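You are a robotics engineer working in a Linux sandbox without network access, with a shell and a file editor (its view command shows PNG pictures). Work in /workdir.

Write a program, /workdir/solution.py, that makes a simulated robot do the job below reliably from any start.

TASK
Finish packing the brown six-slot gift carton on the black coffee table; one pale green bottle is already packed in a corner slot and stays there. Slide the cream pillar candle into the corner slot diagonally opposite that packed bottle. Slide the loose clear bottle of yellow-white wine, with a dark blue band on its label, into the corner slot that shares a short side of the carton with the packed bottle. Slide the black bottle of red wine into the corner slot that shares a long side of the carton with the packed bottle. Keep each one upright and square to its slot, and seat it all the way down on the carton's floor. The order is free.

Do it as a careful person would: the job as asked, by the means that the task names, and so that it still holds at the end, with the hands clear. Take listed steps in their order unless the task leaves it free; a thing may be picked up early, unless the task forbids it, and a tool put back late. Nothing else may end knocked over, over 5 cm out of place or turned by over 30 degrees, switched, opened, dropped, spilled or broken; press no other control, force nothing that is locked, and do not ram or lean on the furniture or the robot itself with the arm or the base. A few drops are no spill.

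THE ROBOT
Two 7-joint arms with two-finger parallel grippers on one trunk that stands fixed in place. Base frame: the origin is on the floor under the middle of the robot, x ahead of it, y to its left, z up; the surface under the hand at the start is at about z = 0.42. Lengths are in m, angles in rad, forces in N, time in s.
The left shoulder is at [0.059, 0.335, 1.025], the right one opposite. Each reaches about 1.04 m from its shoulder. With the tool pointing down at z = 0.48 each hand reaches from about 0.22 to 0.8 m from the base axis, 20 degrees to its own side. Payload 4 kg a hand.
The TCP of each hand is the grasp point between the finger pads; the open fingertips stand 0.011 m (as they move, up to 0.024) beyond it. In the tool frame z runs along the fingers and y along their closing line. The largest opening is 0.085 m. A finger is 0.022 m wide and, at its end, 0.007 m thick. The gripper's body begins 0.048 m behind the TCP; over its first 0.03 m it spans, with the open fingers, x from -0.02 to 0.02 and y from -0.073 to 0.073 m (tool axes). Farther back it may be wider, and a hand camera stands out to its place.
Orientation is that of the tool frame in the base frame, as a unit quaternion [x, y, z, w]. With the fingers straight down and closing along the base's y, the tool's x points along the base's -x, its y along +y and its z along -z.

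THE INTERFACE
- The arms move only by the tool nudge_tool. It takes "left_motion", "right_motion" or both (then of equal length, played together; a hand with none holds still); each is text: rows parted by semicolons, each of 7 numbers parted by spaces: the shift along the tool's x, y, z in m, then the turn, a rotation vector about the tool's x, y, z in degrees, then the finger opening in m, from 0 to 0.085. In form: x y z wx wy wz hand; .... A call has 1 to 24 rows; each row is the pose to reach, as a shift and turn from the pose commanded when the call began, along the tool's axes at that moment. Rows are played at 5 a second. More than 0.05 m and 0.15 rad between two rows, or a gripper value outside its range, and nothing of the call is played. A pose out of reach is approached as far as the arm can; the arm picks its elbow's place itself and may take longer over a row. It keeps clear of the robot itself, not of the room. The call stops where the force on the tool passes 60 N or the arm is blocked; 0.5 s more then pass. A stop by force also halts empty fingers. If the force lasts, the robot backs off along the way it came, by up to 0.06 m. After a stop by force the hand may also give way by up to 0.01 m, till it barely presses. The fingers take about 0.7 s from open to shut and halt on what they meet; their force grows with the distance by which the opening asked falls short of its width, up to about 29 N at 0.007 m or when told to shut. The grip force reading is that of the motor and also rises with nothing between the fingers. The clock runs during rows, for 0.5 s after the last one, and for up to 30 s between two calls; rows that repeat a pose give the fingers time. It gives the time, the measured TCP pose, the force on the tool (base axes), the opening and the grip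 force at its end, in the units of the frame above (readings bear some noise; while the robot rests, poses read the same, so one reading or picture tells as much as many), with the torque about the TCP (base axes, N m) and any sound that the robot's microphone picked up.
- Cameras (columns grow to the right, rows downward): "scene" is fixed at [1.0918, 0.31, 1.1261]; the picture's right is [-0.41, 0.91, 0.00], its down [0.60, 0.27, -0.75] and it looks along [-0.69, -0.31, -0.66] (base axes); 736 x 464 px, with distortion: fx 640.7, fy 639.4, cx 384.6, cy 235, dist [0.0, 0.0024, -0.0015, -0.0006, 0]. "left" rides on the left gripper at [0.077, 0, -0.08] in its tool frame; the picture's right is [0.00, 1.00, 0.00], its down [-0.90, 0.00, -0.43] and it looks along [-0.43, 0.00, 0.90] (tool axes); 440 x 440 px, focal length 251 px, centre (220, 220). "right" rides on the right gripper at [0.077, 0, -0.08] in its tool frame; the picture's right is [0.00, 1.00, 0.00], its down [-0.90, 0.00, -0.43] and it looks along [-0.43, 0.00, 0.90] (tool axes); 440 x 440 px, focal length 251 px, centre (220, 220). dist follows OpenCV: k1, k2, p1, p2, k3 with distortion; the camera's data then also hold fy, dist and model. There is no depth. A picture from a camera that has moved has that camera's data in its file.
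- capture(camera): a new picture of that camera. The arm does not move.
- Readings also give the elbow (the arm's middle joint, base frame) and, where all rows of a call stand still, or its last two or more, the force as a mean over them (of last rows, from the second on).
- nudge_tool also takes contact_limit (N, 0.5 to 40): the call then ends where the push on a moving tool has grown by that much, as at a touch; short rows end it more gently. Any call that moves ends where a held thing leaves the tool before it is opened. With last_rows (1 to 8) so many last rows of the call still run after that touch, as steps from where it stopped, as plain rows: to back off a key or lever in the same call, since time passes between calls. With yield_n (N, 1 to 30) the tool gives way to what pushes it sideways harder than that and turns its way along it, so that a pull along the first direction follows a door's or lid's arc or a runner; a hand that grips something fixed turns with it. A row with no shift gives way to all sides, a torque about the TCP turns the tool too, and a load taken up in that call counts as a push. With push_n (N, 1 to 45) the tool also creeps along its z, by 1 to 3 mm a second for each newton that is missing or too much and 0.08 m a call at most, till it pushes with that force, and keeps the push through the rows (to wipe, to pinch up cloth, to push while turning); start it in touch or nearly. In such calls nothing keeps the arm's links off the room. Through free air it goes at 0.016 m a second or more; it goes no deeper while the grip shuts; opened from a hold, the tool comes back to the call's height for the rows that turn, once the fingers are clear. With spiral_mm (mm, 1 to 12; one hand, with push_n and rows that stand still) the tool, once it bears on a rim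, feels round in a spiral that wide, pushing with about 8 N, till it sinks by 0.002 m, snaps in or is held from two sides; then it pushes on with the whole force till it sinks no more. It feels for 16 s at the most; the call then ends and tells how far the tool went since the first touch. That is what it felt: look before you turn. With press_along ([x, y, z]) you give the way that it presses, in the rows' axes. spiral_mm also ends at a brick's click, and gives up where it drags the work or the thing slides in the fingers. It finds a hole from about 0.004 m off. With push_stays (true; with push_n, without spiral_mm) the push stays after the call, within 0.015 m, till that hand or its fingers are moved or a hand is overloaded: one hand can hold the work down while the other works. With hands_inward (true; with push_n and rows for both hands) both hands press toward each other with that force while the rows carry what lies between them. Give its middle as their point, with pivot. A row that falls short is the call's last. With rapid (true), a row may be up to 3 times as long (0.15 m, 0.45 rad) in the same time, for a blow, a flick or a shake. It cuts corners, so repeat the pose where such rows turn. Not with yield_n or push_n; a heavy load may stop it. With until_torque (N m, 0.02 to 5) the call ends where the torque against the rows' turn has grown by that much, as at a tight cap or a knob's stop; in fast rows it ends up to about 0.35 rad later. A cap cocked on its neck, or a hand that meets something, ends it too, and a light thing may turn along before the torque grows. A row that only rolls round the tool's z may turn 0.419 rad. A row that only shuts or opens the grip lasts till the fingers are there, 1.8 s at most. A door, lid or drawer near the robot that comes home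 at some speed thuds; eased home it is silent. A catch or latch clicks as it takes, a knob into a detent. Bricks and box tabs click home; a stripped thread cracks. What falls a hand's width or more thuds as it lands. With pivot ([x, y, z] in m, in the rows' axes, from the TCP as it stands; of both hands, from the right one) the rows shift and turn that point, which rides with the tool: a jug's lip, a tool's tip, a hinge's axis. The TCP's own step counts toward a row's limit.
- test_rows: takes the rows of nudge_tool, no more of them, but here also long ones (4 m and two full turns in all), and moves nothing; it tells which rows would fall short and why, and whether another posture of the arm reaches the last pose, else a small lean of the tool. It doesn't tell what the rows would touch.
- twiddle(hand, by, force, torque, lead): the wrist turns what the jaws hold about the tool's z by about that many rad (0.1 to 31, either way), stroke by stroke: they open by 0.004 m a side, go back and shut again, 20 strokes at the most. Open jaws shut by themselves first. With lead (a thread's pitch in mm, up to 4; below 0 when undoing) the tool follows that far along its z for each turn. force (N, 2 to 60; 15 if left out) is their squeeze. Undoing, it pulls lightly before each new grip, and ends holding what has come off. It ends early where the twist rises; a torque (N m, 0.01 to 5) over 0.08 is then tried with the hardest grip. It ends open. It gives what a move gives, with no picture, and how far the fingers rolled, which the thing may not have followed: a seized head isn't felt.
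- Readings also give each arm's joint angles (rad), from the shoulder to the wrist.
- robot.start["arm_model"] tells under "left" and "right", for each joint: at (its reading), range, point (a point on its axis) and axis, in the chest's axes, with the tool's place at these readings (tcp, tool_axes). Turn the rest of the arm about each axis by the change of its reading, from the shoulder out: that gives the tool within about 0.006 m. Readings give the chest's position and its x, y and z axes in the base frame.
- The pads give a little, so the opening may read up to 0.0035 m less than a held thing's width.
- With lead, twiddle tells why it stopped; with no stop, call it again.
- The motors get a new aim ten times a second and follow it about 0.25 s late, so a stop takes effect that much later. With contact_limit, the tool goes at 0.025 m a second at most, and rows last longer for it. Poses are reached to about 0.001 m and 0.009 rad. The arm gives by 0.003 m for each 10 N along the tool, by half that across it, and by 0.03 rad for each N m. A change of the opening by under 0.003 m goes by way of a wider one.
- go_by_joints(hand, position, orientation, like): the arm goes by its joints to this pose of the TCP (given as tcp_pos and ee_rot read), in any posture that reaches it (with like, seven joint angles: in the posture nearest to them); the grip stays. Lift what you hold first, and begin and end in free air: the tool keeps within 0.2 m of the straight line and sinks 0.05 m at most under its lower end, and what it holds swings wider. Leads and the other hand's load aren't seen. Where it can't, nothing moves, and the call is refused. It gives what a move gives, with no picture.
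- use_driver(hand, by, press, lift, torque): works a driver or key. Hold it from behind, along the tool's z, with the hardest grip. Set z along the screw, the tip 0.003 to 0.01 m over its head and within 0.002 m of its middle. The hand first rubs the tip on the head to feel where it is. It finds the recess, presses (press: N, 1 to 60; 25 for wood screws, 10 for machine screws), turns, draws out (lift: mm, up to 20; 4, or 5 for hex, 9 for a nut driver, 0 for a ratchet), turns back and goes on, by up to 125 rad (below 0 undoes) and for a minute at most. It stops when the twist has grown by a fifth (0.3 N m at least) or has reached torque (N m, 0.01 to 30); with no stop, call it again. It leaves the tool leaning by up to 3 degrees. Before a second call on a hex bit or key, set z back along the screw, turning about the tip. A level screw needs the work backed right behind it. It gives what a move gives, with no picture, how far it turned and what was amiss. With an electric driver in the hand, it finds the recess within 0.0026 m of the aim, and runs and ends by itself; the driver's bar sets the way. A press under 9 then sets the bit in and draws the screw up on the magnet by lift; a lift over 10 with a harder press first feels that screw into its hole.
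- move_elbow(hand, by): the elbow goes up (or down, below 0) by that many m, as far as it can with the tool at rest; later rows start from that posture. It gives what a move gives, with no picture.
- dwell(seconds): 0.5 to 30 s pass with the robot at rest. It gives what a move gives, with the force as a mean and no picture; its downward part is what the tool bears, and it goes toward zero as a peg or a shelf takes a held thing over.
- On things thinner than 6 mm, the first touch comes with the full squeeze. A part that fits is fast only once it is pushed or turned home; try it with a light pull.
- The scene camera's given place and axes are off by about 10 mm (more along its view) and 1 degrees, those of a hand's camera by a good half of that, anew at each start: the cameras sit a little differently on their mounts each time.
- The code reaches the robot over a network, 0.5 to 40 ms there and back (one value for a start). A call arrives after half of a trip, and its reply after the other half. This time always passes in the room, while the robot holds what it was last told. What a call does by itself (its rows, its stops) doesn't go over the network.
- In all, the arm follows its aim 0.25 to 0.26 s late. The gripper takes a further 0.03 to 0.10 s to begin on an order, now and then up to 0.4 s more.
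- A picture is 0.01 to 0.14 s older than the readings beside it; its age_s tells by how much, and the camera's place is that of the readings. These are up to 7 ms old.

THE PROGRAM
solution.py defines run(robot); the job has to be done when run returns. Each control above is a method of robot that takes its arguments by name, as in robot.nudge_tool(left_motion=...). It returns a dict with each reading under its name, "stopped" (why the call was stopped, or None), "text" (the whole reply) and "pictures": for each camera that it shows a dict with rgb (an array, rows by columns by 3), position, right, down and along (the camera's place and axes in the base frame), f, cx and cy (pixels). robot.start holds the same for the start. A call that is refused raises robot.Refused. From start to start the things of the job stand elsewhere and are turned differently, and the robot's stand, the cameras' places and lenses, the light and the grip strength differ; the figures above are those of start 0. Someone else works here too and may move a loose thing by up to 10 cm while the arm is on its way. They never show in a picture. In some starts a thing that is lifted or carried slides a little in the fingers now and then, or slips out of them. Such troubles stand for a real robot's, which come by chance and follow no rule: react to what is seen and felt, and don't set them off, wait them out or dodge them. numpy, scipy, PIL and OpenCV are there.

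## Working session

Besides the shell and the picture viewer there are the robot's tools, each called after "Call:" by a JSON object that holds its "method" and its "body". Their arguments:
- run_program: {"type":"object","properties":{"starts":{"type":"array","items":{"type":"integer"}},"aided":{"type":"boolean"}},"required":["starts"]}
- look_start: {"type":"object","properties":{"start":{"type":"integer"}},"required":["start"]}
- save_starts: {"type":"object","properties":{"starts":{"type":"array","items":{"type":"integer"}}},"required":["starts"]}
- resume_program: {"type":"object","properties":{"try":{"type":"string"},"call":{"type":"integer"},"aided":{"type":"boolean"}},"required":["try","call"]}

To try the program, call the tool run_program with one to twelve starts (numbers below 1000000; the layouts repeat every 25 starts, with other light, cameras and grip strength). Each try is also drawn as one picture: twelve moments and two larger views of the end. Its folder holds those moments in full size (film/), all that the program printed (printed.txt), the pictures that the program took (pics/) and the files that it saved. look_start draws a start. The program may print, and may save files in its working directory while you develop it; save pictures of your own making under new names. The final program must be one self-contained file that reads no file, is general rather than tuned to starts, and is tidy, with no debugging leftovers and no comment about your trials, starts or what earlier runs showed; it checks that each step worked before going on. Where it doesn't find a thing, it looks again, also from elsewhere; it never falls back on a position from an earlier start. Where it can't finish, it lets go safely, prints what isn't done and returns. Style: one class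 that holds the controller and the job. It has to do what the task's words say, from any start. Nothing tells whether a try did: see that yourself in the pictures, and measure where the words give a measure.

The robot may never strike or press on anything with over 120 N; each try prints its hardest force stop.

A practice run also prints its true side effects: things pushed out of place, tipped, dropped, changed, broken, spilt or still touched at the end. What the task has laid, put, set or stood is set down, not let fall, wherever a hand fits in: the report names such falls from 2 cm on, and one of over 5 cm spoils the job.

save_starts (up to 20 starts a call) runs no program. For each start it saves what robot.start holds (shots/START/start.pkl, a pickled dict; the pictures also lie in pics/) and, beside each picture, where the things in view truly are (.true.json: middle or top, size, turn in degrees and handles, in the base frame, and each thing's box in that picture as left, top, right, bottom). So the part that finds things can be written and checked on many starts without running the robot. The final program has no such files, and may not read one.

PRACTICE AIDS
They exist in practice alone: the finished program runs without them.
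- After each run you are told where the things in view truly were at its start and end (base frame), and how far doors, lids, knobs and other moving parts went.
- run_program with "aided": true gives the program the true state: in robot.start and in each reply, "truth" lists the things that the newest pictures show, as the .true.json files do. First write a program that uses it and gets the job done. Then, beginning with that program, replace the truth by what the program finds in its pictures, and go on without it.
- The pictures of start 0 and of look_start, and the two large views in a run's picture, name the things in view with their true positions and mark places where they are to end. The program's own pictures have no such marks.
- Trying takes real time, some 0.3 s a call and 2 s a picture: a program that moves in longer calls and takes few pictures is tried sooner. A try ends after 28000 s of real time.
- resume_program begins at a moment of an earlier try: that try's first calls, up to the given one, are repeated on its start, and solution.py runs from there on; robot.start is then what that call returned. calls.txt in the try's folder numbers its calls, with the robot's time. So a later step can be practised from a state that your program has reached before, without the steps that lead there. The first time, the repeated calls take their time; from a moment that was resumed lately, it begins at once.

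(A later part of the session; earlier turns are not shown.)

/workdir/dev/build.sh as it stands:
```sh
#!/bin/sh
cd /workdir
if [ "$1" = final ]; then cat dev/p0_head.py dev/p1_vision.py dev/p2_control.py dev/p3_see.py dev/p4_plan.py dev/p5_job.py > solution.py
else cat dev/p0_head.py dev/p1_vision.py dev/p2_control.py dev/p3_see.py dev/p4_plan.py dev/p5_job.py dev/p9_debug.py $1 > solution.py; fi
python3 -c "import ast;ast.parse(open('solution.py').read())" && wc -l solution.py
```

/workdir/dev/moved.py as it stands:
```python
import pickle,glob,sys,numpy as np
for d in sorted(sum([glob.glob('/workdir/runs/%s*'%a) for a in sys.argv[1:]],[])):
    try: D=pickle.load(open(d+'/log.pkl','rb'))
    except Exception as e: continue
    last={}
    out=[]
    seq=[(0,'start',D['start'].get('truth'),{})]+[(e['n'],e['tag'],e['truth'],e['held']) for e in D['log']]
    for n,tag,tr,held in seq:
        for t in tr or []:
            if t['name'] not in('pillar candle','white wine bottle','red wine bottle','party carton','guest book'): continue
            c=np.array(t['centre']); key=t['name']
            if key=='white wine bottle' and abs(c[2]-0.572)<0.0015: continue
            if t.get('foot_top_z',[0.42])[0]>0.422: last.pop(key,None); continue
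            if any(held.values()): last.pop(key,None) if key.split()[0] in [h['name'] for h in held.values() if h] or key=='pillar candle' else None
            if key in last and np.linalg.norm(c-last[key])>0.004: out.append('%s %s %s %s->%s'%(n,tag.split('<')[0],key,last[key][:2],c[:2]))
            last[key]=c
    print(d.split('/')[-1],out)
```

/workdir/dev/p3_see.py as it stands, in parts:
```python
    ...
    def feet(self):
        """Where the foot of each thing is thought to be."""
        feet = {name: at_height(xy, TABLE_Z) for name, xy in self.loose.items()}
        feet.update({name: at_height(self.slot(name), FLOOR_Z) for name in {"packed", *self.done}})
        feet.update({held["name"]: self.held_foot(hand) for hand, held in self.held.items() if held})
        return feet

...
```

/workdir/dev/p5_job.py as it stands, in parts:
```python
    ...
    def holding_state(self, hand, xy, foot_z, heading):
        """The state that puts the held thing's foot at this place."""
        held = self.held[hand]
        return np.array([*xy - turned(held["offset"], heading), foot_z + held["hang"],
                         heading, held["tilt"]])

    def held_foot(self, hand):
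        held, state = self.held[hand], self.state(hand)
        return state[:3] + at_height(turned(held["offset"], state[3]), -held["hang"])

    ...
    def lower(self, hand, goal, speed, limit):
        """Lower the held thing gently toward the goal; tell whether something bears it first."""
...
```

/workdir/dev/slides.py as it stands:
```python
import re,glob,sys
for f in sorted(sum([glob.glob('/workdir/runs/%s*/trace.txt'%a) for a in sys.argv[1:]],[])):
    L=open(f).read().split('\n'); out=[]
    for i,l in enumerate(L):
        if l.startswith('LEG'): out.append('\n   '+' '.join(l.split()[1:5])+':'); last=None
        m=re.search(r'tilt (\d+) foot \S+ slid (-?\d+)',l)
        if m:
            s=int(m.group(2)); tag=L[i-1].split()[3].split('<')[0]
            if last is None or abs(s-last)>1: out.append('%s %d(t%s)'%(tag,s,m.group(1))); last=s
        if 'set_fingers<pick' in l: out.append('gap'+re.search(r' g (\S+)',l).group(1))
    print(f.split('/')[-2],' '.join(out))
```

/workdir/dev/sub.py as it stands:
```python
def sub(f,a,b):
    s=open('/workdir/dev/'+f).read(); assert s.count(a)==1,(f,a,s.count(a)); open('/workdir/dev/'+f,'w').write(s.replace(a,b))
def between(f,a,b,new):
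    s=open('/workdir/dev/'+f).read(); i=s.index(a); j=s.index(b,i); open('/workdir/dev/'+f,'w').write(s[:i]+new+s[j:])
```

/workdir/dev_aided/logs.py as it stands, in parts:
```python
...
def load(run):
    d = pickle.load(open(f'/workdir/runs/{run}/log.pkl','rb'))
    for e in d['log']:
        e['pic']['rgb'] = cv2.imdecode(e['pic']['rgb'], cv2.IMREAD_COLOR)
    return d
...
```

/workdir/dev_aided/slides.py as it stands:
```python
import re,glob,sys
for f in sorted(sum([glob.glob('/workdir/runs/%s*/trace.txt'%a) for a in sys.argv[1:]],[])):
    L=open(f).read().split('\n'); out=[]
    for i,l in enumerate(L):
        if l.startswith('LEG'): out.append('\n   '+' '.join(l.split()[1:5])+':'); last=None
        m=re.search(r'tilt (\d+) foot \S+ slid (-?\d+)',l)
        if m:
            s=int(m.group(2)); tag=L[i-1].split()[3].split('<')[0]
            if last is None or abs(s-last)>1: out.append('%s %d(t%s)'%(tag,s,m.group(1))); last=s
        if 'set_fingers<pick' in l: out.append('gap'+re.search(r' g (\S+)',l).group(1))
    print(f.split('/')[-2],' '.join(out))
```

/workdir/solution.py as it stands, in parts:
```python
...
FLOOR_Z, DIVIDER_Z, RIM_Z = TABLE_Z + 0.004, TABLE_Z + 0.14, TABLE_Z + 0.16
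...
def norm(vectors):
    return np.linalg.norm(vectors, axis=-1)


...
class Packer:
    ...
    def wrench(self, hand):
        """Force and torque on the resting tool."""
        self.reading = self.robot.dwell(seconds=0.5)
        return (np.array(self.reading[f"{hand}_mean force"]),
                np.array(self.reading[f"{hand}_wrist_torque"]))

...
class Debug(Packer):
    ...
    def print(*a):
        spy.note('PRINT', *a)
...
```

Call:
{"method": "run_program", "body": {"starts": [1075,2076,3078,4079,5080,6081,7082,8083,9084,10085,11086,12087], "aided": true}}

```text
start 1075: the program ran to its end; ended at 356 s after 202 calls; force stops 0; side effects: none; picture: runs/017_start1075/film.png
truly, at the start (base frame, m): pillar candle middle [0.453, 0.287, 0.507], turned 28.0 degrees; white wine bottle middle [0.717, 0.246, 0.568], turned -154.0 degrees; red wine bottle middle [0.318, 0.066, 0.565], turned -54.0 degrees; white wine bottle middle [0.579, -0.156, 0.572], turned 90.0 degrees; party carton middle [0.627, -0.06, 0.5], turned 90.0 degrees; guest book middle [0.747, -0.375, 0.437], turned 90.0 degrees
truly, at the end (base frame, m): pillar candle middle [0.675, 0.037, 0.511], turned -10.0 degrees; white wine bottle middle [0.677, -0.156, 0.572], turned 99.0 degrees; red wine bottle middle [0.58, 0.036, 0.569], turned -39.0 degrees
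candle left tilt 10 | red left tilt 0 | white left tilt 20 | white right tilt 10 | The pillar candle stands in its slot. | The white wine bottle stands in its slot. | The red wine bottle stands in its slot.

start 2076: the program ran to its end; ended at 357 s after 203 calls; force stops 0; side effects: none; picture: runs/017_start2076/film.png
truly, at the start (base frame, m): pillar candle middle [0.421, -0.049, 0.507], turned 175.0 degrees; party carton third slot top [0.664, -0.064, 0.424], turned 90.0 degrees; white wine bottle middle [0.686, 0.204, 0.568], turned 90.0 degrees; party carton first slot top [0.664, -0.256, 0.424], turned 90.0 degrees; red wine bottle middle [0.464, 0.177, 0.565], turned -50.0 degrees; white wine bottle middle [0.568, -0.256, 0.572], turned 90.0 degrees; party carton middle [0.616, -0.16, 0.5], turned 90.0 degrees
truly, at the end (base frame, m): pillar candle middle [0.663, -0.065, 0.511], turned -178.0 degrees; white wine bottle middle [0.663, -0.256, 0.572], turned -13.0 degrees; red wine bottle middle [0.566, -0.064, 0.569], turned -103.0 degrees
candle right tilt 10 | red right tilt 20 | white left tilt 20 | white right tilt 10 | The pillar candle stands in its slot. | The white wine bottle stands in its slot. | The red wine bottle stands in its slot.

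start 3078: the program ran to its end; ended at 362 s after 210 calls; force stops 0; side effects: none; picture: runs/017_start3078/film.png
truly, at the start (base frame, m): pillar candle middle [0.507, 0.235, 0.507], turned -75.0 degrees; white wine bottle middle [0.746, 0.288, 0.568], turned -178.0 degrees; red wine bottle middle [0.375, 0.234, 0.565], turned 112.0 degrees; white wine bottle middle [0.49, -0.156, 0.572], turned 90.0 degrees; party carton middle [0.538, -0.06, 0.5], turned 90.0 degrees; guest book middle [0.658, -0.375, 0.437], turned 90.0 degrees
truly, at the end (base frame, m): pillar candle middle [0.585, 0.037, 0.511], turned -108.0 degrees; white wine bottle middle [0.585, -0.156, 0.572], turned 75.0 degrees; red wine bottle middle [0.492, 0.036, 0.569], turned 91.0 degrees
candle left tilt 0 | red left tilt 0 | white left tilt 30 | white right tilt 10 | The pillar candle stands in its slot. | The white wine bottle stands in its slot. | The red wine bottle stands in its slot.

start 4079: the program ran to its end; ended at 396 s after 208 calls; force stops 0; side effects: none; picture: runs/017_start4079/film.png
truly, at the start (base frame, m): pillar candle middle [0.674, 0.12, 0.507], turned 95.0 degrees; white wine bottle middle [0.782, 0.113, 0.568], turned -145.0 degrees; red wine bottle middle [0.386, 0.159, 0.565], turned 2.0 degrees; white wine bottle middle [0.542, -0.208, 0.572], turned 90.0 degrees; party carton middle [0.59, -0.112, 0.5], turned 90.0 degrees; guest book middle [0.71, -0.427, 0.437], turned 90.0 degrees
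truly, at the end (base frame, m): pillar candle middle [0.637, -0.015, 0.511], turned 90.0 degrees; white wine bottle middle [0.639, -0.206, 0.572], turned 56.0 degrees; red wine bottle middle [0.543, -0.015, 0.569], turned -21.0 degrees
candle left tilt 20 | red right tilt 10 | white left tilt 50 | white right tilt 0 | The pillar candle stands in its slot. | The white wine bottle stands in its slot. | The red wine bottle stands in its slot.

start 5080: the program ran to its end; ended at 369 s after 207 calls; force stops 0; side effects: none; picture: runs/017_start5080/film.png
truly, at the start (base frame, m): pillar candle middle [0.613, 0.098, 0.507], turned -150.0 degrees; white wine bottle middle [0.746, 0.256, 0.568], turned -161.0 degrees; red wine bottle middle [0.462, 0.287, 0.565], turned -162.0 degrees; white wine bottle middle [0.542, -0.285, 0.572], turned 90.0 degrees; party carton middle [0.59, -0.189, 0.5], turned 90.0 degrees; guest book middle [0.71, -0.504, 0.437], turned 90.0 degrees
truly, at the end (base frame, m): pillar candle middle [0.637, -0.094, 0.511], turned -156.0 degrees; white wine bottle middle [0.64, -0.285, 0.572], turned -142.0 degrees; red wine bottle middle [0.543, -0.094, 0.569], turned -143.0 degrees
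candle right tilt 20 | white left tilt 30 | white right tilt 10 | red left tilt 20 | The pillar candle stands in its slot. | The white wine bottle stands in its slot. | The red wine bottle stands in its slot.

start 6081: the program ran to its end; ended at 308 s after 173 calls; force stops 0; side effects: none; picture: runs/017_start6081/film.png
truly, at the start (base frame, m): pillar candle middle [0.459, 0.249, 0.507], turned -21.0 degrees; white wine bottle middle [0.702, 0.169, 0.568], turned -86.0 degrees; red wine bottle middle [0.373, 0.095, 0.565], turned 108.0 degrees; white wine bottle middle [0.492, -0.118, 0.572], turned 90.0 degrees; party carton middle [0.54, -0.022, 0.5], turned 90.0 degrees; guest book middle [0.66, -0.337, 0.437], turned 90.0 degrees
truly, at the end (base frame, m): pillar candle middle [0.587, 0.073, 0.511], turned -54.0 degrees; white wine bottle middle [0.591, -0.121, 0.572], turned -102.0 degrees; red wine bottle middle [0.492, 0.075, 0.569], turned 114.0 degrees
white left tilt 30 | candle left tilt 0 | red left tilt 0 | The pillar candle stands in its slot. | The white wine bottle stands in its slot. | The red wine bottle stands in its slot.

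start 7082: the program ran to its end; ended at 302 s after 174 calls; force stops 0; side effects: none; picture: runs/017_start7082/film.png
truly, at the start (base frame, m): pillar candle middle [0.584, 0.227, 0.507], turned -173.0 degrees; white wine bottle middle [0.738, 0.26, 0.568], turned 154.0 degrees; red wine bottle middle [0.327, 0.22, 0.565], turned -180.0 degrees; white wine bottle middle [0.492, -0.086, 0.572], turned 90.0 degrees; party carton middle [0.54, 0.01, 0.5], turned 90.0 degrees; guest book middle [0.66, -0.305, 0.437], turned 90.0 degrees
truly, at the end (base frame, m): pillar candle middle [0.587, 0.107, 0.511], turned -146.0 degrees; white wine bottle middle [0.589, -0.088, 0.572], turned 132.0 degrees; red wine bottle middle [0.495, 0.106, 0.569], turned 177.0 degrees
candle left tilt 0 | white left tilt 30 | red left tilt -10 | The pillar candle stands in its slot. | The white wine bottle stands in its slot. | The red wine bottle stands in its slot.

start 8083: the program ran to its end; ended at 507 s after 302 calls; force stops 0; side effects: none; picture: runs/017_start8083/film.png
truly, at the start (base frame, m): pillar candle middle [0.417, 0.001, 0.507], turned -101.0 degrees; white wine bottle middle [0.688, 0.175, 0.568], turned -61.0 degrees; red wine bottle middle [0.422, 0.186, 0.565], turned 22.0 degrees; white wine bottle middle [0.542, -0.19, 0.572], turned 90.0 degrees; party carton middle [0.59, -0.094, 0.5], turned 90.0 degrees; guest book middle [0.71, -0.409, 0.437], turned 90.0 degrees
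truly, at the end (base frame, m): pillar candle middle [0.639, 0.002, 0.511], turned -78.0 degrees; white wine bottle middle [0.638, -0.188, 0.572], turned -166.0 degrees; red wine bottle middle [0.543, 0.002, 0.569], turned 11.0 degrees
candle right tilt 10 | red left tilt 0 | white left tilt 20 | white right tilt 10 | Trouble: the white wine bottle has slid by 22 mm. | white right tilt 20 | Trouble: the white wine bottle has slid by 34 mm. | white right tilt 10 | The pillar candle stands in its slot. | The white wine bottle stands in its slot. | The red wine bottle stands in its slot.

start 9084: the program ran to its end; ended at 371 s after 208 calls; force stops 0; side effects: none; picture: runs/017_start9084/film.png
truly, at the start (base frame, m): pillar candle middle [0.376, 0.095, 0.507], turned -88.0 degrees; white wine bottle middle [0.726, 0.23, 0.568], turned 131.0 degrees; red wine bottle middle [0.518, 0.249, 0.565], turned -172.0 degrees; white wine bottle middle [0.542, -0.135, 0.572], turned 90.0 degrees; party carton middle [0.59, -0.039, 0.5], turned 90.0 degrees; guest book middle [0.71, -0.354, 0.437], turned 90.0 degrees
truly, at the end (base frame, m): pillar candle middle [0.637, 0.059, 0.511], turned -96.0 degrees; white wine bottle middle [0.638, -0.135, 0.572], turned 121.0 degrees; red wine bottle middle [0.542, 0.057, 0.569], turned 169.0 degrees
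candle left tilt 0 | white left tilt 30 | white right tilt 10 | red left tilt 0 | The pillar candle stands in its slot. | The white wine bottle stands in its slot. | The red wine bottle stands in its slot.

start 10085: the program ran to its end; ended at 418 s after 248 calls; force stops 0; side effects: none; picture: runs/017_start10085/film.png
truly, at the start (base frame, m): pillar candle middle [0.352, -0.043, 0.507], turned -109.0 degrees; white wine bottle middle [0.585, 0.185, 0.568], turned 69.0 degrees; red wine bottle middle [0.341, 0.124, 0.565], turned 52.0 degrees; white wine bottle middle [0.492, -0.207, 0.572], turned 90.0 degrees; party carton middle [0.54, -0.111, 0.5], turned 90.0 degrees; guest book middle [0.66, -0.426, 0.437], turned 90.0 degrees
truly, at the end (base frame, m): pillar candle middle [0.587, -0.016, 0.511], turned -111.0 degrees; white wine bottle middle [0.59, -0.208, 0.572], turned 2.0 degrees; red wine bottle middle [0.493, -0.015, 0.569], turned 41.0 degrees
candle left tilt 0 | red right tilt 0 | Trouble: the red wine bottle has slid by 31 mm. | red left tilt 0 | white left tilt 0 | white right tilt 0 | The pillar candle stands in its slot. | The white wine bottle stands in its slot. | The red wine bottle stands in its slot.

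start 11086: the program ran to its end; ended at 381 s after 211 calls; force stops 0; side effects: none; picture: runs/017_start11086/film.png
truly, at the start (base frame, m): pillar candle middle [0.567, 0.1, 0.507], turned 160.0 degrees; white wine bottle middle [0.862, -0.135, 0.568], turned 95.0 degrees; red wine bottle middle [0.685, 0.13, 0.565], turned 4.0 degrees; white wine bottle middle [0.592, -0.31, 0.572], turned 90.0 degrees; party carton middle [0.64, -0.214, 0.5], turned 90.0 degrees
truly, at the end (base frame, m): pillar candle middle [0.69, -0.117, 0.511], turned 144.0 degrees; white wine bottle middle [0.688, -0.309, 0.572], turned 93.0 degrees; red wine bottle middle [0.592, -0.118, 0.569], turned 12.0 degrees
candle right tilt 10 | white right tilt 60 | white right tilt 20 | red left tilt 40 | The pillar candle stands in its slot. | The white wine bottle stands in its slot. | The red wine bottle stands in its slot.

start 12087: the program ran to its end; ended at 357 s after 203 calls; force stops 0; side effects: none; picture: runs/017_start12087/film.png
truly, at the start (base frame, m): pillar candle middle [0.52, 0.202, 0.507], turned -164.0 degrees; party carton third slot top [0.538, -0.064, 0.424], turned 90.0 degrees; white wine bottle middle [0.661, 0.178, 0.568], turned 140.0 degrees; party carton first slot top [0.538, -0.256, 0.424], turned 90.0 degrees; red wine bottle middle [0.319, 0.103, 0.565], turned -122.0 degrees; party carton sixth slot top [0.442, -0.064, 0.424], turned 90.0 degrees; white wine bottle middle [0.442, -0.256, 0.572], turned 90.0 degrees; party carton middle [0.49, -0.16, 0.5], turned 90.0 degrees; guest book middle [0.61, -0.475, 0.437], turned 90.0 degrees
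truly, at the end (base frame, m): pillar candle middle [0.537, -0.063, 0.511], turned -163.0 degrees; white wine bottle middle [0.539, -0.255, 0.572], turned 87.0 degrees; red wine bottle middle [0.443, -0.059, 0.569], turned -146.0 degrees
candle left tilt 0 | white left tilt 10 | white right tilt 0 | red right tilt 0 | The pillar candle stands in its slot. | The white wine bottle stands in its slot. | The red wine bottle stands in its slot.
```

```bash
cd /workdir && cat > dev/check.py <<'EOF'
import pickle,glob,sys,re,numpy as np
for d in sorted(sum([glob.glob('/workdir/runs/%s*'%a) for a in sys.argv[1:]],[])):
    D=pickle.load(open(d+'/log.pkl','rb'))
    c0=[t for t in D['start']['truth'] if t['name']=='party carton'][0]
    last={}
    for e in D['log'][-8:]:
        for t in e['truth']:
            k=t['name']
            if k=='white wine bottle' and t['centre'][0]<c0['centre'][0]: k='packed'
            last[k]=t
    c=np.array(last['party carton']['centre'][:2]); out=['carton moved %.0f'%(1000*np.linalg.norm(c-c0['centre'][:2]))]
    for k,o in {'packed':(-1,-1),'pillar candle':(1,1),'white wine bottle':(1,-1),'red wine bottle':(-1,1)}.items():
        t=last[k]; out.append('%s off %.0f tilt %s foot %s'%(k.split()[0],1000*np.linalg.norm(t['centre'][:2]-c-np.multiply(o,[.048,.096])),t['tilt'],t['foot_top_z'][0]))
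    F=[np.array(eval(m)) for m in re.findall(r' F (\[[^]]*\])',open(d+'/trace.txt').read())]
    print(d.split('/')[-1],'; '.join(out),'| max side %.1f up %.1f'%(max(np.linalg.norm(f[:2]) for f in F),max(f[2] for f in F)))
EOF
python3 dev/check.py 017; python3 dev/moved.py 012 015 016 017 | grep -v '\[\]$'; python3 dev/slides.py 016 017 | grep -E "^0| (1[2-9]|[2-9][0-9])\(" | cut -c1-150; dev/build.sh final; awk 'length>100{print FILENAME": "FNR": "length}' solution.py; python3 -m pyflakes solution.py 2>&1 | head
```

```text
015_start61 ['276 tour white wine bottle [0.573 0.025]->[0.576 0.027]']
016_start33 
016_start35 
016_start37 
   candle left tilt 0: gap0.0747 rise 27(t0) 
017_start10085 
   red right tilt 0: gap0.0307 rise 32(t0) 
017_start1075 
017_start11086 
017_start12087 
017_start2076 
017_start3078 
017_start4079 
017_start5080 
   red left tilt 20: gap0.0306 rise 0(t0) rise 6(t0) bring_over 14(t1) set_fingers 12(t0)
017_start6081 
017_start7082 
017_start8083 
   white right tilt 10: gap0.0297 rise 27(t0) 
   white right tilt 20: gap0.0292 rise 34(t0) 
017_start9084 
948 solution.py
solution.py: 520: 101
solution.py: 811: 102
python3.13: No module named pyflakesTraceback (most recent call last):
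  File "/workdir/dev/check.py", line 11, in <module>
    c=np.array(last['party carton']['centre'][:2]); out=['carton moved %.0f'%(1000*np.linalg.norm(c-c0['centre'][:2]))]
               ~~~~^^^^^^^^^^^^^^^^
KeyError: 'party carton'
```

```bash
cd /workdir && sed -i "s/D\['log'\]\[-8:\]/D['log']/; s/    last={}/    last={'party carton':c0}/" dev/check.py && python3 dev/check.py 017; python3 - <<'EOF'
import pickle
D=pickle.load(open('/workdir/runs/017_start1075/log.pkl','rb'))
for e in D['log'][-8:]: print(e['n'],[t['name'] for t in e['truth']])
print(D['log'][-1]['truth'][0])
EOF
sed -n '520p;811p' solution.py
```

```text
017_start10085 carton moved 0; packed off 0 tilt 0 foot 0.424; pillar off 1 tilt 0 foot 0.424; white off 2 tilt 0 foot 0.424; red off 1 tilt 0 foot 0.424 | max side 2.1 up 1.5
017_start1075 carton moved 0; packed off 0 tilt 0 foot 0.424; pillar off 1 tilt 0 foot 0.424; white off 2 tilt 0 foot 0.424; red off 1 tilt 0 foot 0.424 | max side 2.2 up 1.3
017_start11086 carton moved 0; packed off 0 tilt 0 foot 0.424; pillar off 2 tilt 0 foot 0.424; white off 1 tilt 0 foot 0.424; red off 0 tilt 0 foot 0.424 | max side 2.5 up 0.9
017_start12087 carton moved 0; packed off 0 tilt 0 foot 0.424; pillar off 1 tilt 0 foot 0.424; white off 1 tilt 0 foot 0.424; red off 5 tilt 0 foot 0.424 | max side 2.3 up 0.8
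017_start2076 carton moved 0; packed off 0 tilt 0 foot 0.424; pillar off 1 tilt 0 foot 0.424; white off 1 tilt 0 foot 0.424; red off 2 tilt 0 foot 0.424 | max side 1.8 up 1.0
017_start3078 carton moved 0; packed off 0 tilt 0 foot 0.424; pillar off 1 tilt 0 foot 0.424; white off 1 tilt 0 foot 0.424; red off 2 tilt 0 foot 0.424 | max side 3.3 up 1.5
017_start4079 carton moved 0; packed off 0 tilt 0 foot 0.424; pillar off 1 tilt 0 foot 0.424; white off 2 tilt 0 foot 0.424; red off 1 tilt 0 foot 0.424 | max side 2.3 up 1.8
017_start5080 carton moved 0; packed off 0 tilt 0 foot 0.424; pillar off 1 tilt 0 foot 0.424; white off 2 tilt 0 foot 0.424; red off 1 tilt 0 foot 0.424 | max side 2.4 up 1.4
017_start6081 carton moved 0; packed off 0 tilt 0 foot 0.424; pillar off 1 tilt 0 foot 0.424; white off 4 tilt 0 foot 0.424; red off 1 tilt 0 foot 0.424 | max side 2.7 up 1.7
017_start7082 carton moved 0; packed off 0 tilt 0 foot 0.424; pillar off 1 tilt 0 foot 0.424; white off 2 tilt 0 foot 0.424; red off 3 tilt 0 foot 0.424 | max side 2.0 up 1.8
017_start8083 carton moved 0; packed off 0 tilt 0 foot 0.424; pillar off 1 tilt 0 foot 0.424; white off 2 tilt 0 foot 0.424; red off 1 tilt 0 foot 0.424 | max side 2.8 up 1.2
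017_start9084 carton moved 0; packed off 0 tilt 0 foot 0.424; pillar off 2 tilt 0 foot 0.424; white off 0 tilt 0 foot 0.424; red off 0 tilt 0 foot 0.424 | max side 1.8 up 1.4
179 ['pillar candle', 'white wine bottle', 'red wine bottle']
182 ['pillar candle', 'white wine bottle', 'red wine bottle']
185 ['pillar candle', 'white wine bottle', 'red wine bottle']
188 ['pillar candle', 'white wine bottle', 'red wine bottle']
192 ['pillar candle', 'white wine bottle', 'red wine bottle']
195 ['pillar candle', 'white wine bottle', 'red wine bottle']
198 ['pillar candle', 'white wine bottle', 'red wine bottle']
201 ['pillar candle', 'white wine bottle', 'red wine bottle']
{'name': 'pillar candle', 'centre': [0.675, 0.037, 0.511], 'size': [0.076, 0.076, 0.175], 'yaw': -10.0, 'tilt': 0, 'foot_top_z': [0.424, 0.599]}
        feet.update({held["name"]: self.held_foot(hand) for hand, held in self.held.items() if held})
            if not self.lower(hand, self.holding_state(hand, xy, DIVIDER_Z - 0.02, heading), 0.02, 3):
```

```bash
cd /workdir && python3 - <<'EOF'
exec(open('/workdir/dev/sub.py').read())
sub('p3_see.py','''        feet.update({held["name"]: self.held_foot(hand) for hand, held in self.held.items() if held})
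''','''        for hand, held in self.held.items():
            if held:
                feet[held["name"]] = self.held_foot(hand)
''')
sub('p5_job.py','''            if not self.lower(hand, self.holding_state(hand, xy, DIVIDER_Z - 0.02, heading), 0.02, 3):
                return xy
            force, torque = self.wrench(hand)
''','''            inside = self.holding_state(hand, xy, DIVIDER_Z - 0.02, heading)
            if not self.lower(hand, inside, 0.02, 3):
                return xy
            # The torque of the touch tells on which side of the foot the edge is.
            force, torque = self.wrench(hand)
''')
EOF
cat > dev/build.sh <<'EOF'
#!/bin/sh
cd /workdir
python3 - "$@" <<'PY'
import sys,ast
p=[open('dev/%s.py'%f).read().strip('\n') for f in ('p0_head','p1_vision','p2_control','p3_see','p4_plan','p5_job')]
s='\n\n\n'.join(p[:3])+'\n\n'+'\n\n'.join(p[3:])+'\n'
if sys.argv[1:]!=['final']: s+=''.join(open(f).read() for f in ['dev/p9_debug.py']+sys.argv[1:])
ast.parse(s); open('solution.py','w').write(s); print(s.count('\n'),'lines')
PY
EOF
dev/build.sh final; sed -n '1,135p' solution.py; sed -n '/-- planning/,/def best_leg/p' solution.py; sed -n '/def insert/,$p' solution.py
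python3 - <<'EOF'
import ast,re
s=open('/workdir/solution.py').read(); t=ast.parse(s)
names=[n.name for n in ast.walk(t) if isinstance(n,ast.FunctionDef)]+re.findall(r'\b[A-Z][A-Z_]{2,}\b',s)+re.findall(r'self\.(\w+) =',s)
print('used once:',{n for n in names if len(re.findall(r'\b%s\b'%n,s))<2})
EOF
```

```text
951 lines
"""Pack a pillar candle and two wine bottles into the free corner slots of a six-slot carton.

A hand's state is (x, y, z, heading, tilt): the place of the TCP, the compass direction of the
tool's x axis, and how far the fingers lean that way from straight down. The closing line stays
level, so an upright thing stays upright while only the heading changes.
"""
from collections import Counter
from itertools import permutations

import cv2
import numpy as np
from scipy import ndimage
from scipy.optimize import least_squares
from scipy.spatial.transform import Rotation

# The things: outline as (height, radius) pairs, mass, and how far under the top the TCP grips.
OUTLINE = {
    "candle": np.array([[0, 0.038], [0.17, 0.038]]),
    "white": np.array([[0, 0.0375], [0.19, 0.0375], [0.21, 0.03], [0.23, 0.016], [0.297, 0.015]]),
    "red": np.array([[0, 0.04], [0.13, 0.04], [0.18, 0.03], [0.23, 0.016], [0.292, 0.015]]),
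}
OUTLINE["packed"] = OUTLINE["white"]
MASS = {"candle": 0.7, "white": 1.25, "red": 1.3}
GRIP_DEPTH = {"candle": 0.023, "white": 0.03, "red": 0.03}
TITLE = {"candle": "pillar candle", "white": "white wine bottle", "red": "red wine bottle"}

# The carton, in its own frame: first axis along the long side.
TABLE_Z = 0.42
FLOOR_Z, DIVIDER_Z, RIM_Z = TABLE_Z + 0.004, TABLE_Z + 0.14, TABLE_Z + 0.16
CARTON_HALF = np.array([0.147, 0.099])
PITCH, CARD = 0.096, 0.003  # from slot to slot, and the thickness of walls and dividers
# Each thing's corner, as a mirror image of the packed bottle's corner.
MIRROR = {"packed": (1, 1), "candle": (-1, -1), "white": (1, -1), "red": (-1, 1)}

# The robot.
SIDE = {"left": 1, "right": -1}
UPPER_ARM, FOREARM, HAND = 0.42, 0.314, 0.31
OPEN = 0.085
SAFE_MOMENT = 3.48          # kg m about the shoulder that the arm lifts with ease
MOST_MOMENT = 3.65          # and the most that it lifts without sagging
TRAVEL_Z = TABLE_Z + 0.5    # the empty hand passes over everything at this height
LIFT = 0.35                 # a thing lifted this far passes over everything
FAST, CARRY, SLOW, CREEP = 0.22, 0.16, 0.025, 0.01      # m/s
TILTS = np.radians(np.arange(-10, 71, 10))
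SWINGS = np.radians(np.arange(-120, 121, 10))
# Balls (x, y, z, radius) in the tool frame that cover the open hand, its camera and the wrist.
HAND_BALLS = np.array(
    [(0, side * y, z, r) for side in (-1, 1) for y, z, r in (
        (0.047, 0.002, 0.011), (0.047, -0.01, 0.011), (0.047, -0.022, 0.011),
        (0.053, -0.036, 0.016), (0.055, -0.055, 0.02), (0.055, -0.075, 0.02), (0.04, -0.1, 0.026))]
    + [(0, 0, -0.095, 0.04), (0, 0, -0.125, 0.042), (0.07, 0, -0.09, 0.03),
       (0.055, 0.02, -0.165, 0.025), (0.055, -0.02, -0.165, 0.025)]
    + [(0, 0, z, 0.048) for z in (-0.16, -0.2, -0.24, -0.28, -0.32)])

# Where things are looked for (middle and half size), and from where (x, y outward, tilt).
WORK_AREA = np.array([0.6, 0.0]), np.array([0.42, 0.54])
LOOKOUTS = (0.48, 0.17, 0.0), (0.7, 0.2, 0.38), (0.6, 0.01, 0.38), (0.4, -0.03, 0.1)
LOOKOUT_Z = TABLE_Z + 0.68
DARK_GLASS = 15             # the black bottle is darker than this, the clear one brighter
SPOKES = np.array([(np.cos(angle), np.sin(angle), 0) for angle in np.arange(20) * np.pi / 10])


# ---------------------------------------------------------------- geometry

def wrap(angle):
    return (angle + np.pi) % (2 * np.pi) - np.pi


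def norm(vectors):
    return np.linalg.norm(vectors, axis=-1)


def ramp(value, low, high):
    return np.clip((value - low) / (high - low), 0, 1)


def turned(xy, angle):
    c, s = np.cos(angle), np.sin(angle)
    return np.asarray(xy) @ np.array([[c, s], [-s, c]])


def at_height(xy, z):
    xy = np.asarray(xy)
    return np.concatenate([xy, np.broadcast_to(z, xy.shape[:-1])[..., None]], axis=-1)


def height(name):
    return OUTLINE[name][-1, 0]


def grid_around(xy, half, step):
    x, y = (np.arange(-size, size + step / 2, step) for size in np.broadcast_to(half, 2))
    return np.stack(np.meshgrid(x, y, indexing="ij"), axis=-1) + xy


def tool_axes(heading, tilt):
    """Rotation matrices whose columns are the tool's axes."""
    heading, tilt = np.broadcast_arrays(heading, tilt)
    c, s = np.cos(heading), np.sin(heading)
    x = np.stack([np.cos(tilt) * c, np.cos(tilt) * s, np.sin(tilt)], axis=-1)
    z = np.stack([np.sin(tilt) * c, np.sin(tilt) * s, -np.cos(tilt)], axis=-1)
    return np.stack([x, np.cross(z, x), z], axis=-1)


def shoulder_moment(elbow, wrist, tcp, load):
    """Moment of arm and load (kg m) on the lifting joint; places count from the shoulder."""
    way = elbow[..., :2] / norm(elbow[..., :2])[..., None]
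    return ((1.98 * elbow + 2.0 * wrist + (1.134 + load) * tcp)[..., :2] * way).sum(axis=-1)


def elbow_places(wrist):
    """The elbow at its highest and swung out to the side; places count from the shoulder."""
    reach = norm(wrist)[..., None]
    cosine = np.clip((reach ** 2 + UPPER_ARM ** 2 - FOREARM ** 2) / (2 * reach * UPPER_ARM), -1, 1)
    side = np.cross(wrist, [0, 0, 1]) / norm(wrist[..., :2])[..., None]
    return [UPPER_ARM * (cosine * wrist / reach + np.sqrt(1 - cosine ** 2) * way)
            for way in (np.cross(side, wrist / reach), side)]


def distance_to_thing(points, name, xy):
    levels = np.linspace(0, height(name), 16)
    radii = np.interp(levels, *OUTLINE[name].T)
    outside = np.maximum(norm(points[..., :2] - xy)[..., None] - radii, 0)
    return np.hypot(outside, points[..., 2:] - FLOOR_Z - levels).min(axis=-1)


def distance_to_carton(points, carton):
    outside = np.abs(turned(points[..., :2] - carton[:2], -carton[2])) - CARTON_HALF
    return np.hypot(norm(np.maximum(outside, 0)), np.maximum(points[..., 2] - RIM_Z, 0))


# ---------------------------------------------------------------- pictures
# A view is a hand camera's picture. Its "mount" tells how that camera sits off its given place,
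# as a shift and a turn in its own axes; all views of one camera share that array.

    # ------------------------------------------------------------ planning

    def slot(self, name):
        local = self.corner * MIRROR[name] * [PITCH, PITCH / 2]
        return self.carton[:2] + turned(local, self.carton[2])

    def grips(self, hand, name, xy, others, may_swing_elbow=False):
        """For each tilt, the cost and heading of the best way to hold the thing standing at xy."""
        azimuth = self.azimuth(hand, xy)
        swing = SWINGS
        if name == "candle" and self.in_carton(xy):     # the fingers go into the slot's corners
            swing = wrap(self.carton[2] + np.pi / 4 * np.array([1, 3, 5, 7]) - azimuth)
        axes = tool_axes(azimuth + swing, TILTS[:, None])
        tcp = np.array([*xy, TABLE_Z + height(name) - GRIP_DEPTH[name]])

        balls = tcp + HAND_BALLS[:, :3] @ np.swapaxes(axes, -1, -2)
        gaps = [distance_to_thing(balls, other, place) for other, place in others.items()]
        if not self.in_carton(xy):
            gaps.append(distance_to_carton(balls, self.carton))
        room = (np.min(gaps, axis=0) - HAND_BALLS[:, 3]).min(axis=-1)
        cost = 0.15 * swing ** 2 + 0.4 * np.abs(TILTS[:, None]) + 60 * np.maximum(0.04 - room, 0)
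        vacant = all(norm(xy - place) > 0.06 for place in others.values())
        fine = vacant & (room > 0.008) & (np.abs(swing) < 2.2)

        across = np.array([-np.sin(azimuth), np.cos(azimuth), 0])
        fingers = axes[..., 2]
        for lift in (0, LIFT):
            point = tcp + [0, 0, lift] - self.shoulder[hand]
            wrist = point - HAND * fingers
            elbows = elbow_places(wrist)
            raised, swung = (shoulder_moment(elbow, wrist, point, MASS[name]) for elbow in elbows)
            bend = np.cross((wrist - elbows[0]) / FOREARM, fingers) @ across
            skew = np.abs(fingers @ across)
            fine &= (norm(wrist) > 0.3) & (norm(wrist) < 0.715)
            fine &= skew < 0.25 + np.maximum(bend, -0.5 * bend)
            fine &= (raised < SAFE_MOMENT) | may_swing_elbow & (swung < MOST_MOMENT)
            fine &= wrist[..., 2] + self.shoulder[hand][2] > TABLE_Z + 0.365
            cost += (20 * np.maximum(norm(wrist) - 0.68, 0) + 0.5 * np.maximum(0.3 - bend, 0)
                     + 4 * np.maximum(raised - SAFE_MOMENT + 0.15, 0) + 4 * (raised > SAFE_MOMENT)
                     + 40 * np.maximum(swung - SAFE_MOMENT, 0))
        cost[~fine] = np.inf
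        cost += [[0.3 * self.failures[name, hand, tilt] ** 2] for tilt in TILTS]
        return cost.min(axis=1), azimuth + swing[cost.argmin(axis=1)]

    def best_leg(self, name, source, spot, others):
    def insert(self, hand, heading):
        """Slide the held thing into its slot, down to the carton's floor."""
        name = self.held[hand]["name"]
        for _ in range(3):
            slot, turn = self.slot(name), self.carton[2]
            self.bring_over(hand, slot, heading)
            view = self.look(hand)
            self.follow_carton(view)
            self.check_surroundings(view, slot)
            heading += self.carton[2] - turn
            if norm(self.slot(name) - slot) < 0.006:
                break
        else:
            raise RuntimeError("the carton does not stay in its place")
        self.set_down(hand, self.enter_slot(hand, self.slot(name), heading), FLOOR_Z, heading)

    def carry(self, leg):
        """Take a thing to its slot or to a spot on the table, and see that it stands there."""
        name, hand, spot = leg["name"], leg["hand"], leg["spot"]
        self.pick(leg)
        if spot is None:
            self.insert(hand, leg["place"])
            view = self.look(hand)
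            self.pinpoint(view, name, self.slot(name), FLOOR_Z)
            self.done.add(name)
            self.follow_carton(view)
        else:
            self.bring_over(hand, spot, leg["place"])
            self.check_surroundings(self.look(hand), spot)
            self.stand(hand, spot, leg["place"])
            self.loose[name] = self.pinpoint(self.look(hand), name, spot, TABLE_Z)

    def put_back(self, hand):
        """Stand what the hand still holds where it was taken from, and bring the hand up, open."""
        held = self.held[hand]
        if held and self.reading[f"{hand}_finger_gap"] > 0.015:
            heading = held["source"][3]
            xy = held["source"][:2] + turned(held["offset"], heading)
            if norm(self.held_foot(hand)[:2] - xy) > 0.02:
                self.bring_over(hand, xy, heading)
            if self.bears(hand):
                self.stand(hand, xy, heading)
        if self.opening[hand] < OPEN or self.state(hand)[2] < TRAVEL_Z - 0.1:
            self.let_go(hand)

    def free_hands(self):
        """Leave both hands empty; as a last resort, lower the load where it is."""
        for hand in SIDE:
            if not any(self.attempt(self.put_back, hand) for _ in range(3)) and self.held[hand]:
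                xy, heading = self.held_foot(hand)[:2], self.state(hand)[3]
                self.lower(hand, self.holding_state(hand, xy, TABLE_Z - 0.01, heading), SLOW, 4)
                self.let_go(hand)

    # ------------------------------------------------------------ the job

    def attempt(self, step, *arguments):
        """Take a step; tell whether it worked, and print why not."""
        try:
            step(*arguments)
        except (RuntimeError, self.robot.Refused) as trouble:
            print(f"Trouble: {trouble}.")
            return False
        return True

    def pack(self):
        """Carry leg after leg; look over the table first, after any trouble, and at the end."""
        leg = None
        for _ in range(40):
            if leg is None:
                for shift in (0, 1, -1, 2):
                    if self.attempt(self.survey, shift):
                        break
                leg = self.next_leg()
                if leg is None:
                    return
            if self.attempt(self.carry, leg):
                leg = self.next_leg()
            else:
                self.failures[leg["name"], leg["hand"], leg["tilt"]] += 1
                self.free_hands()
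                leg = None

    def run(self):
        self.attempt(self.pack)
        self.attempt(self.free_hands)
        for hand in SIDE:
            self.attempt(self.park, hand)
        for name in MASS:
            print(f"The {TITLE[name]} stands in its slot." if name in self.done
                  else f"Not done: the {TITLE[name]} is not in its slot.")


def run(robot):
    Packer(robot).run()
used once: {'BORDER_CONSTANT', 'INTER_LINEAR', '__init__', 'BORDER_REPLICATE'}
```

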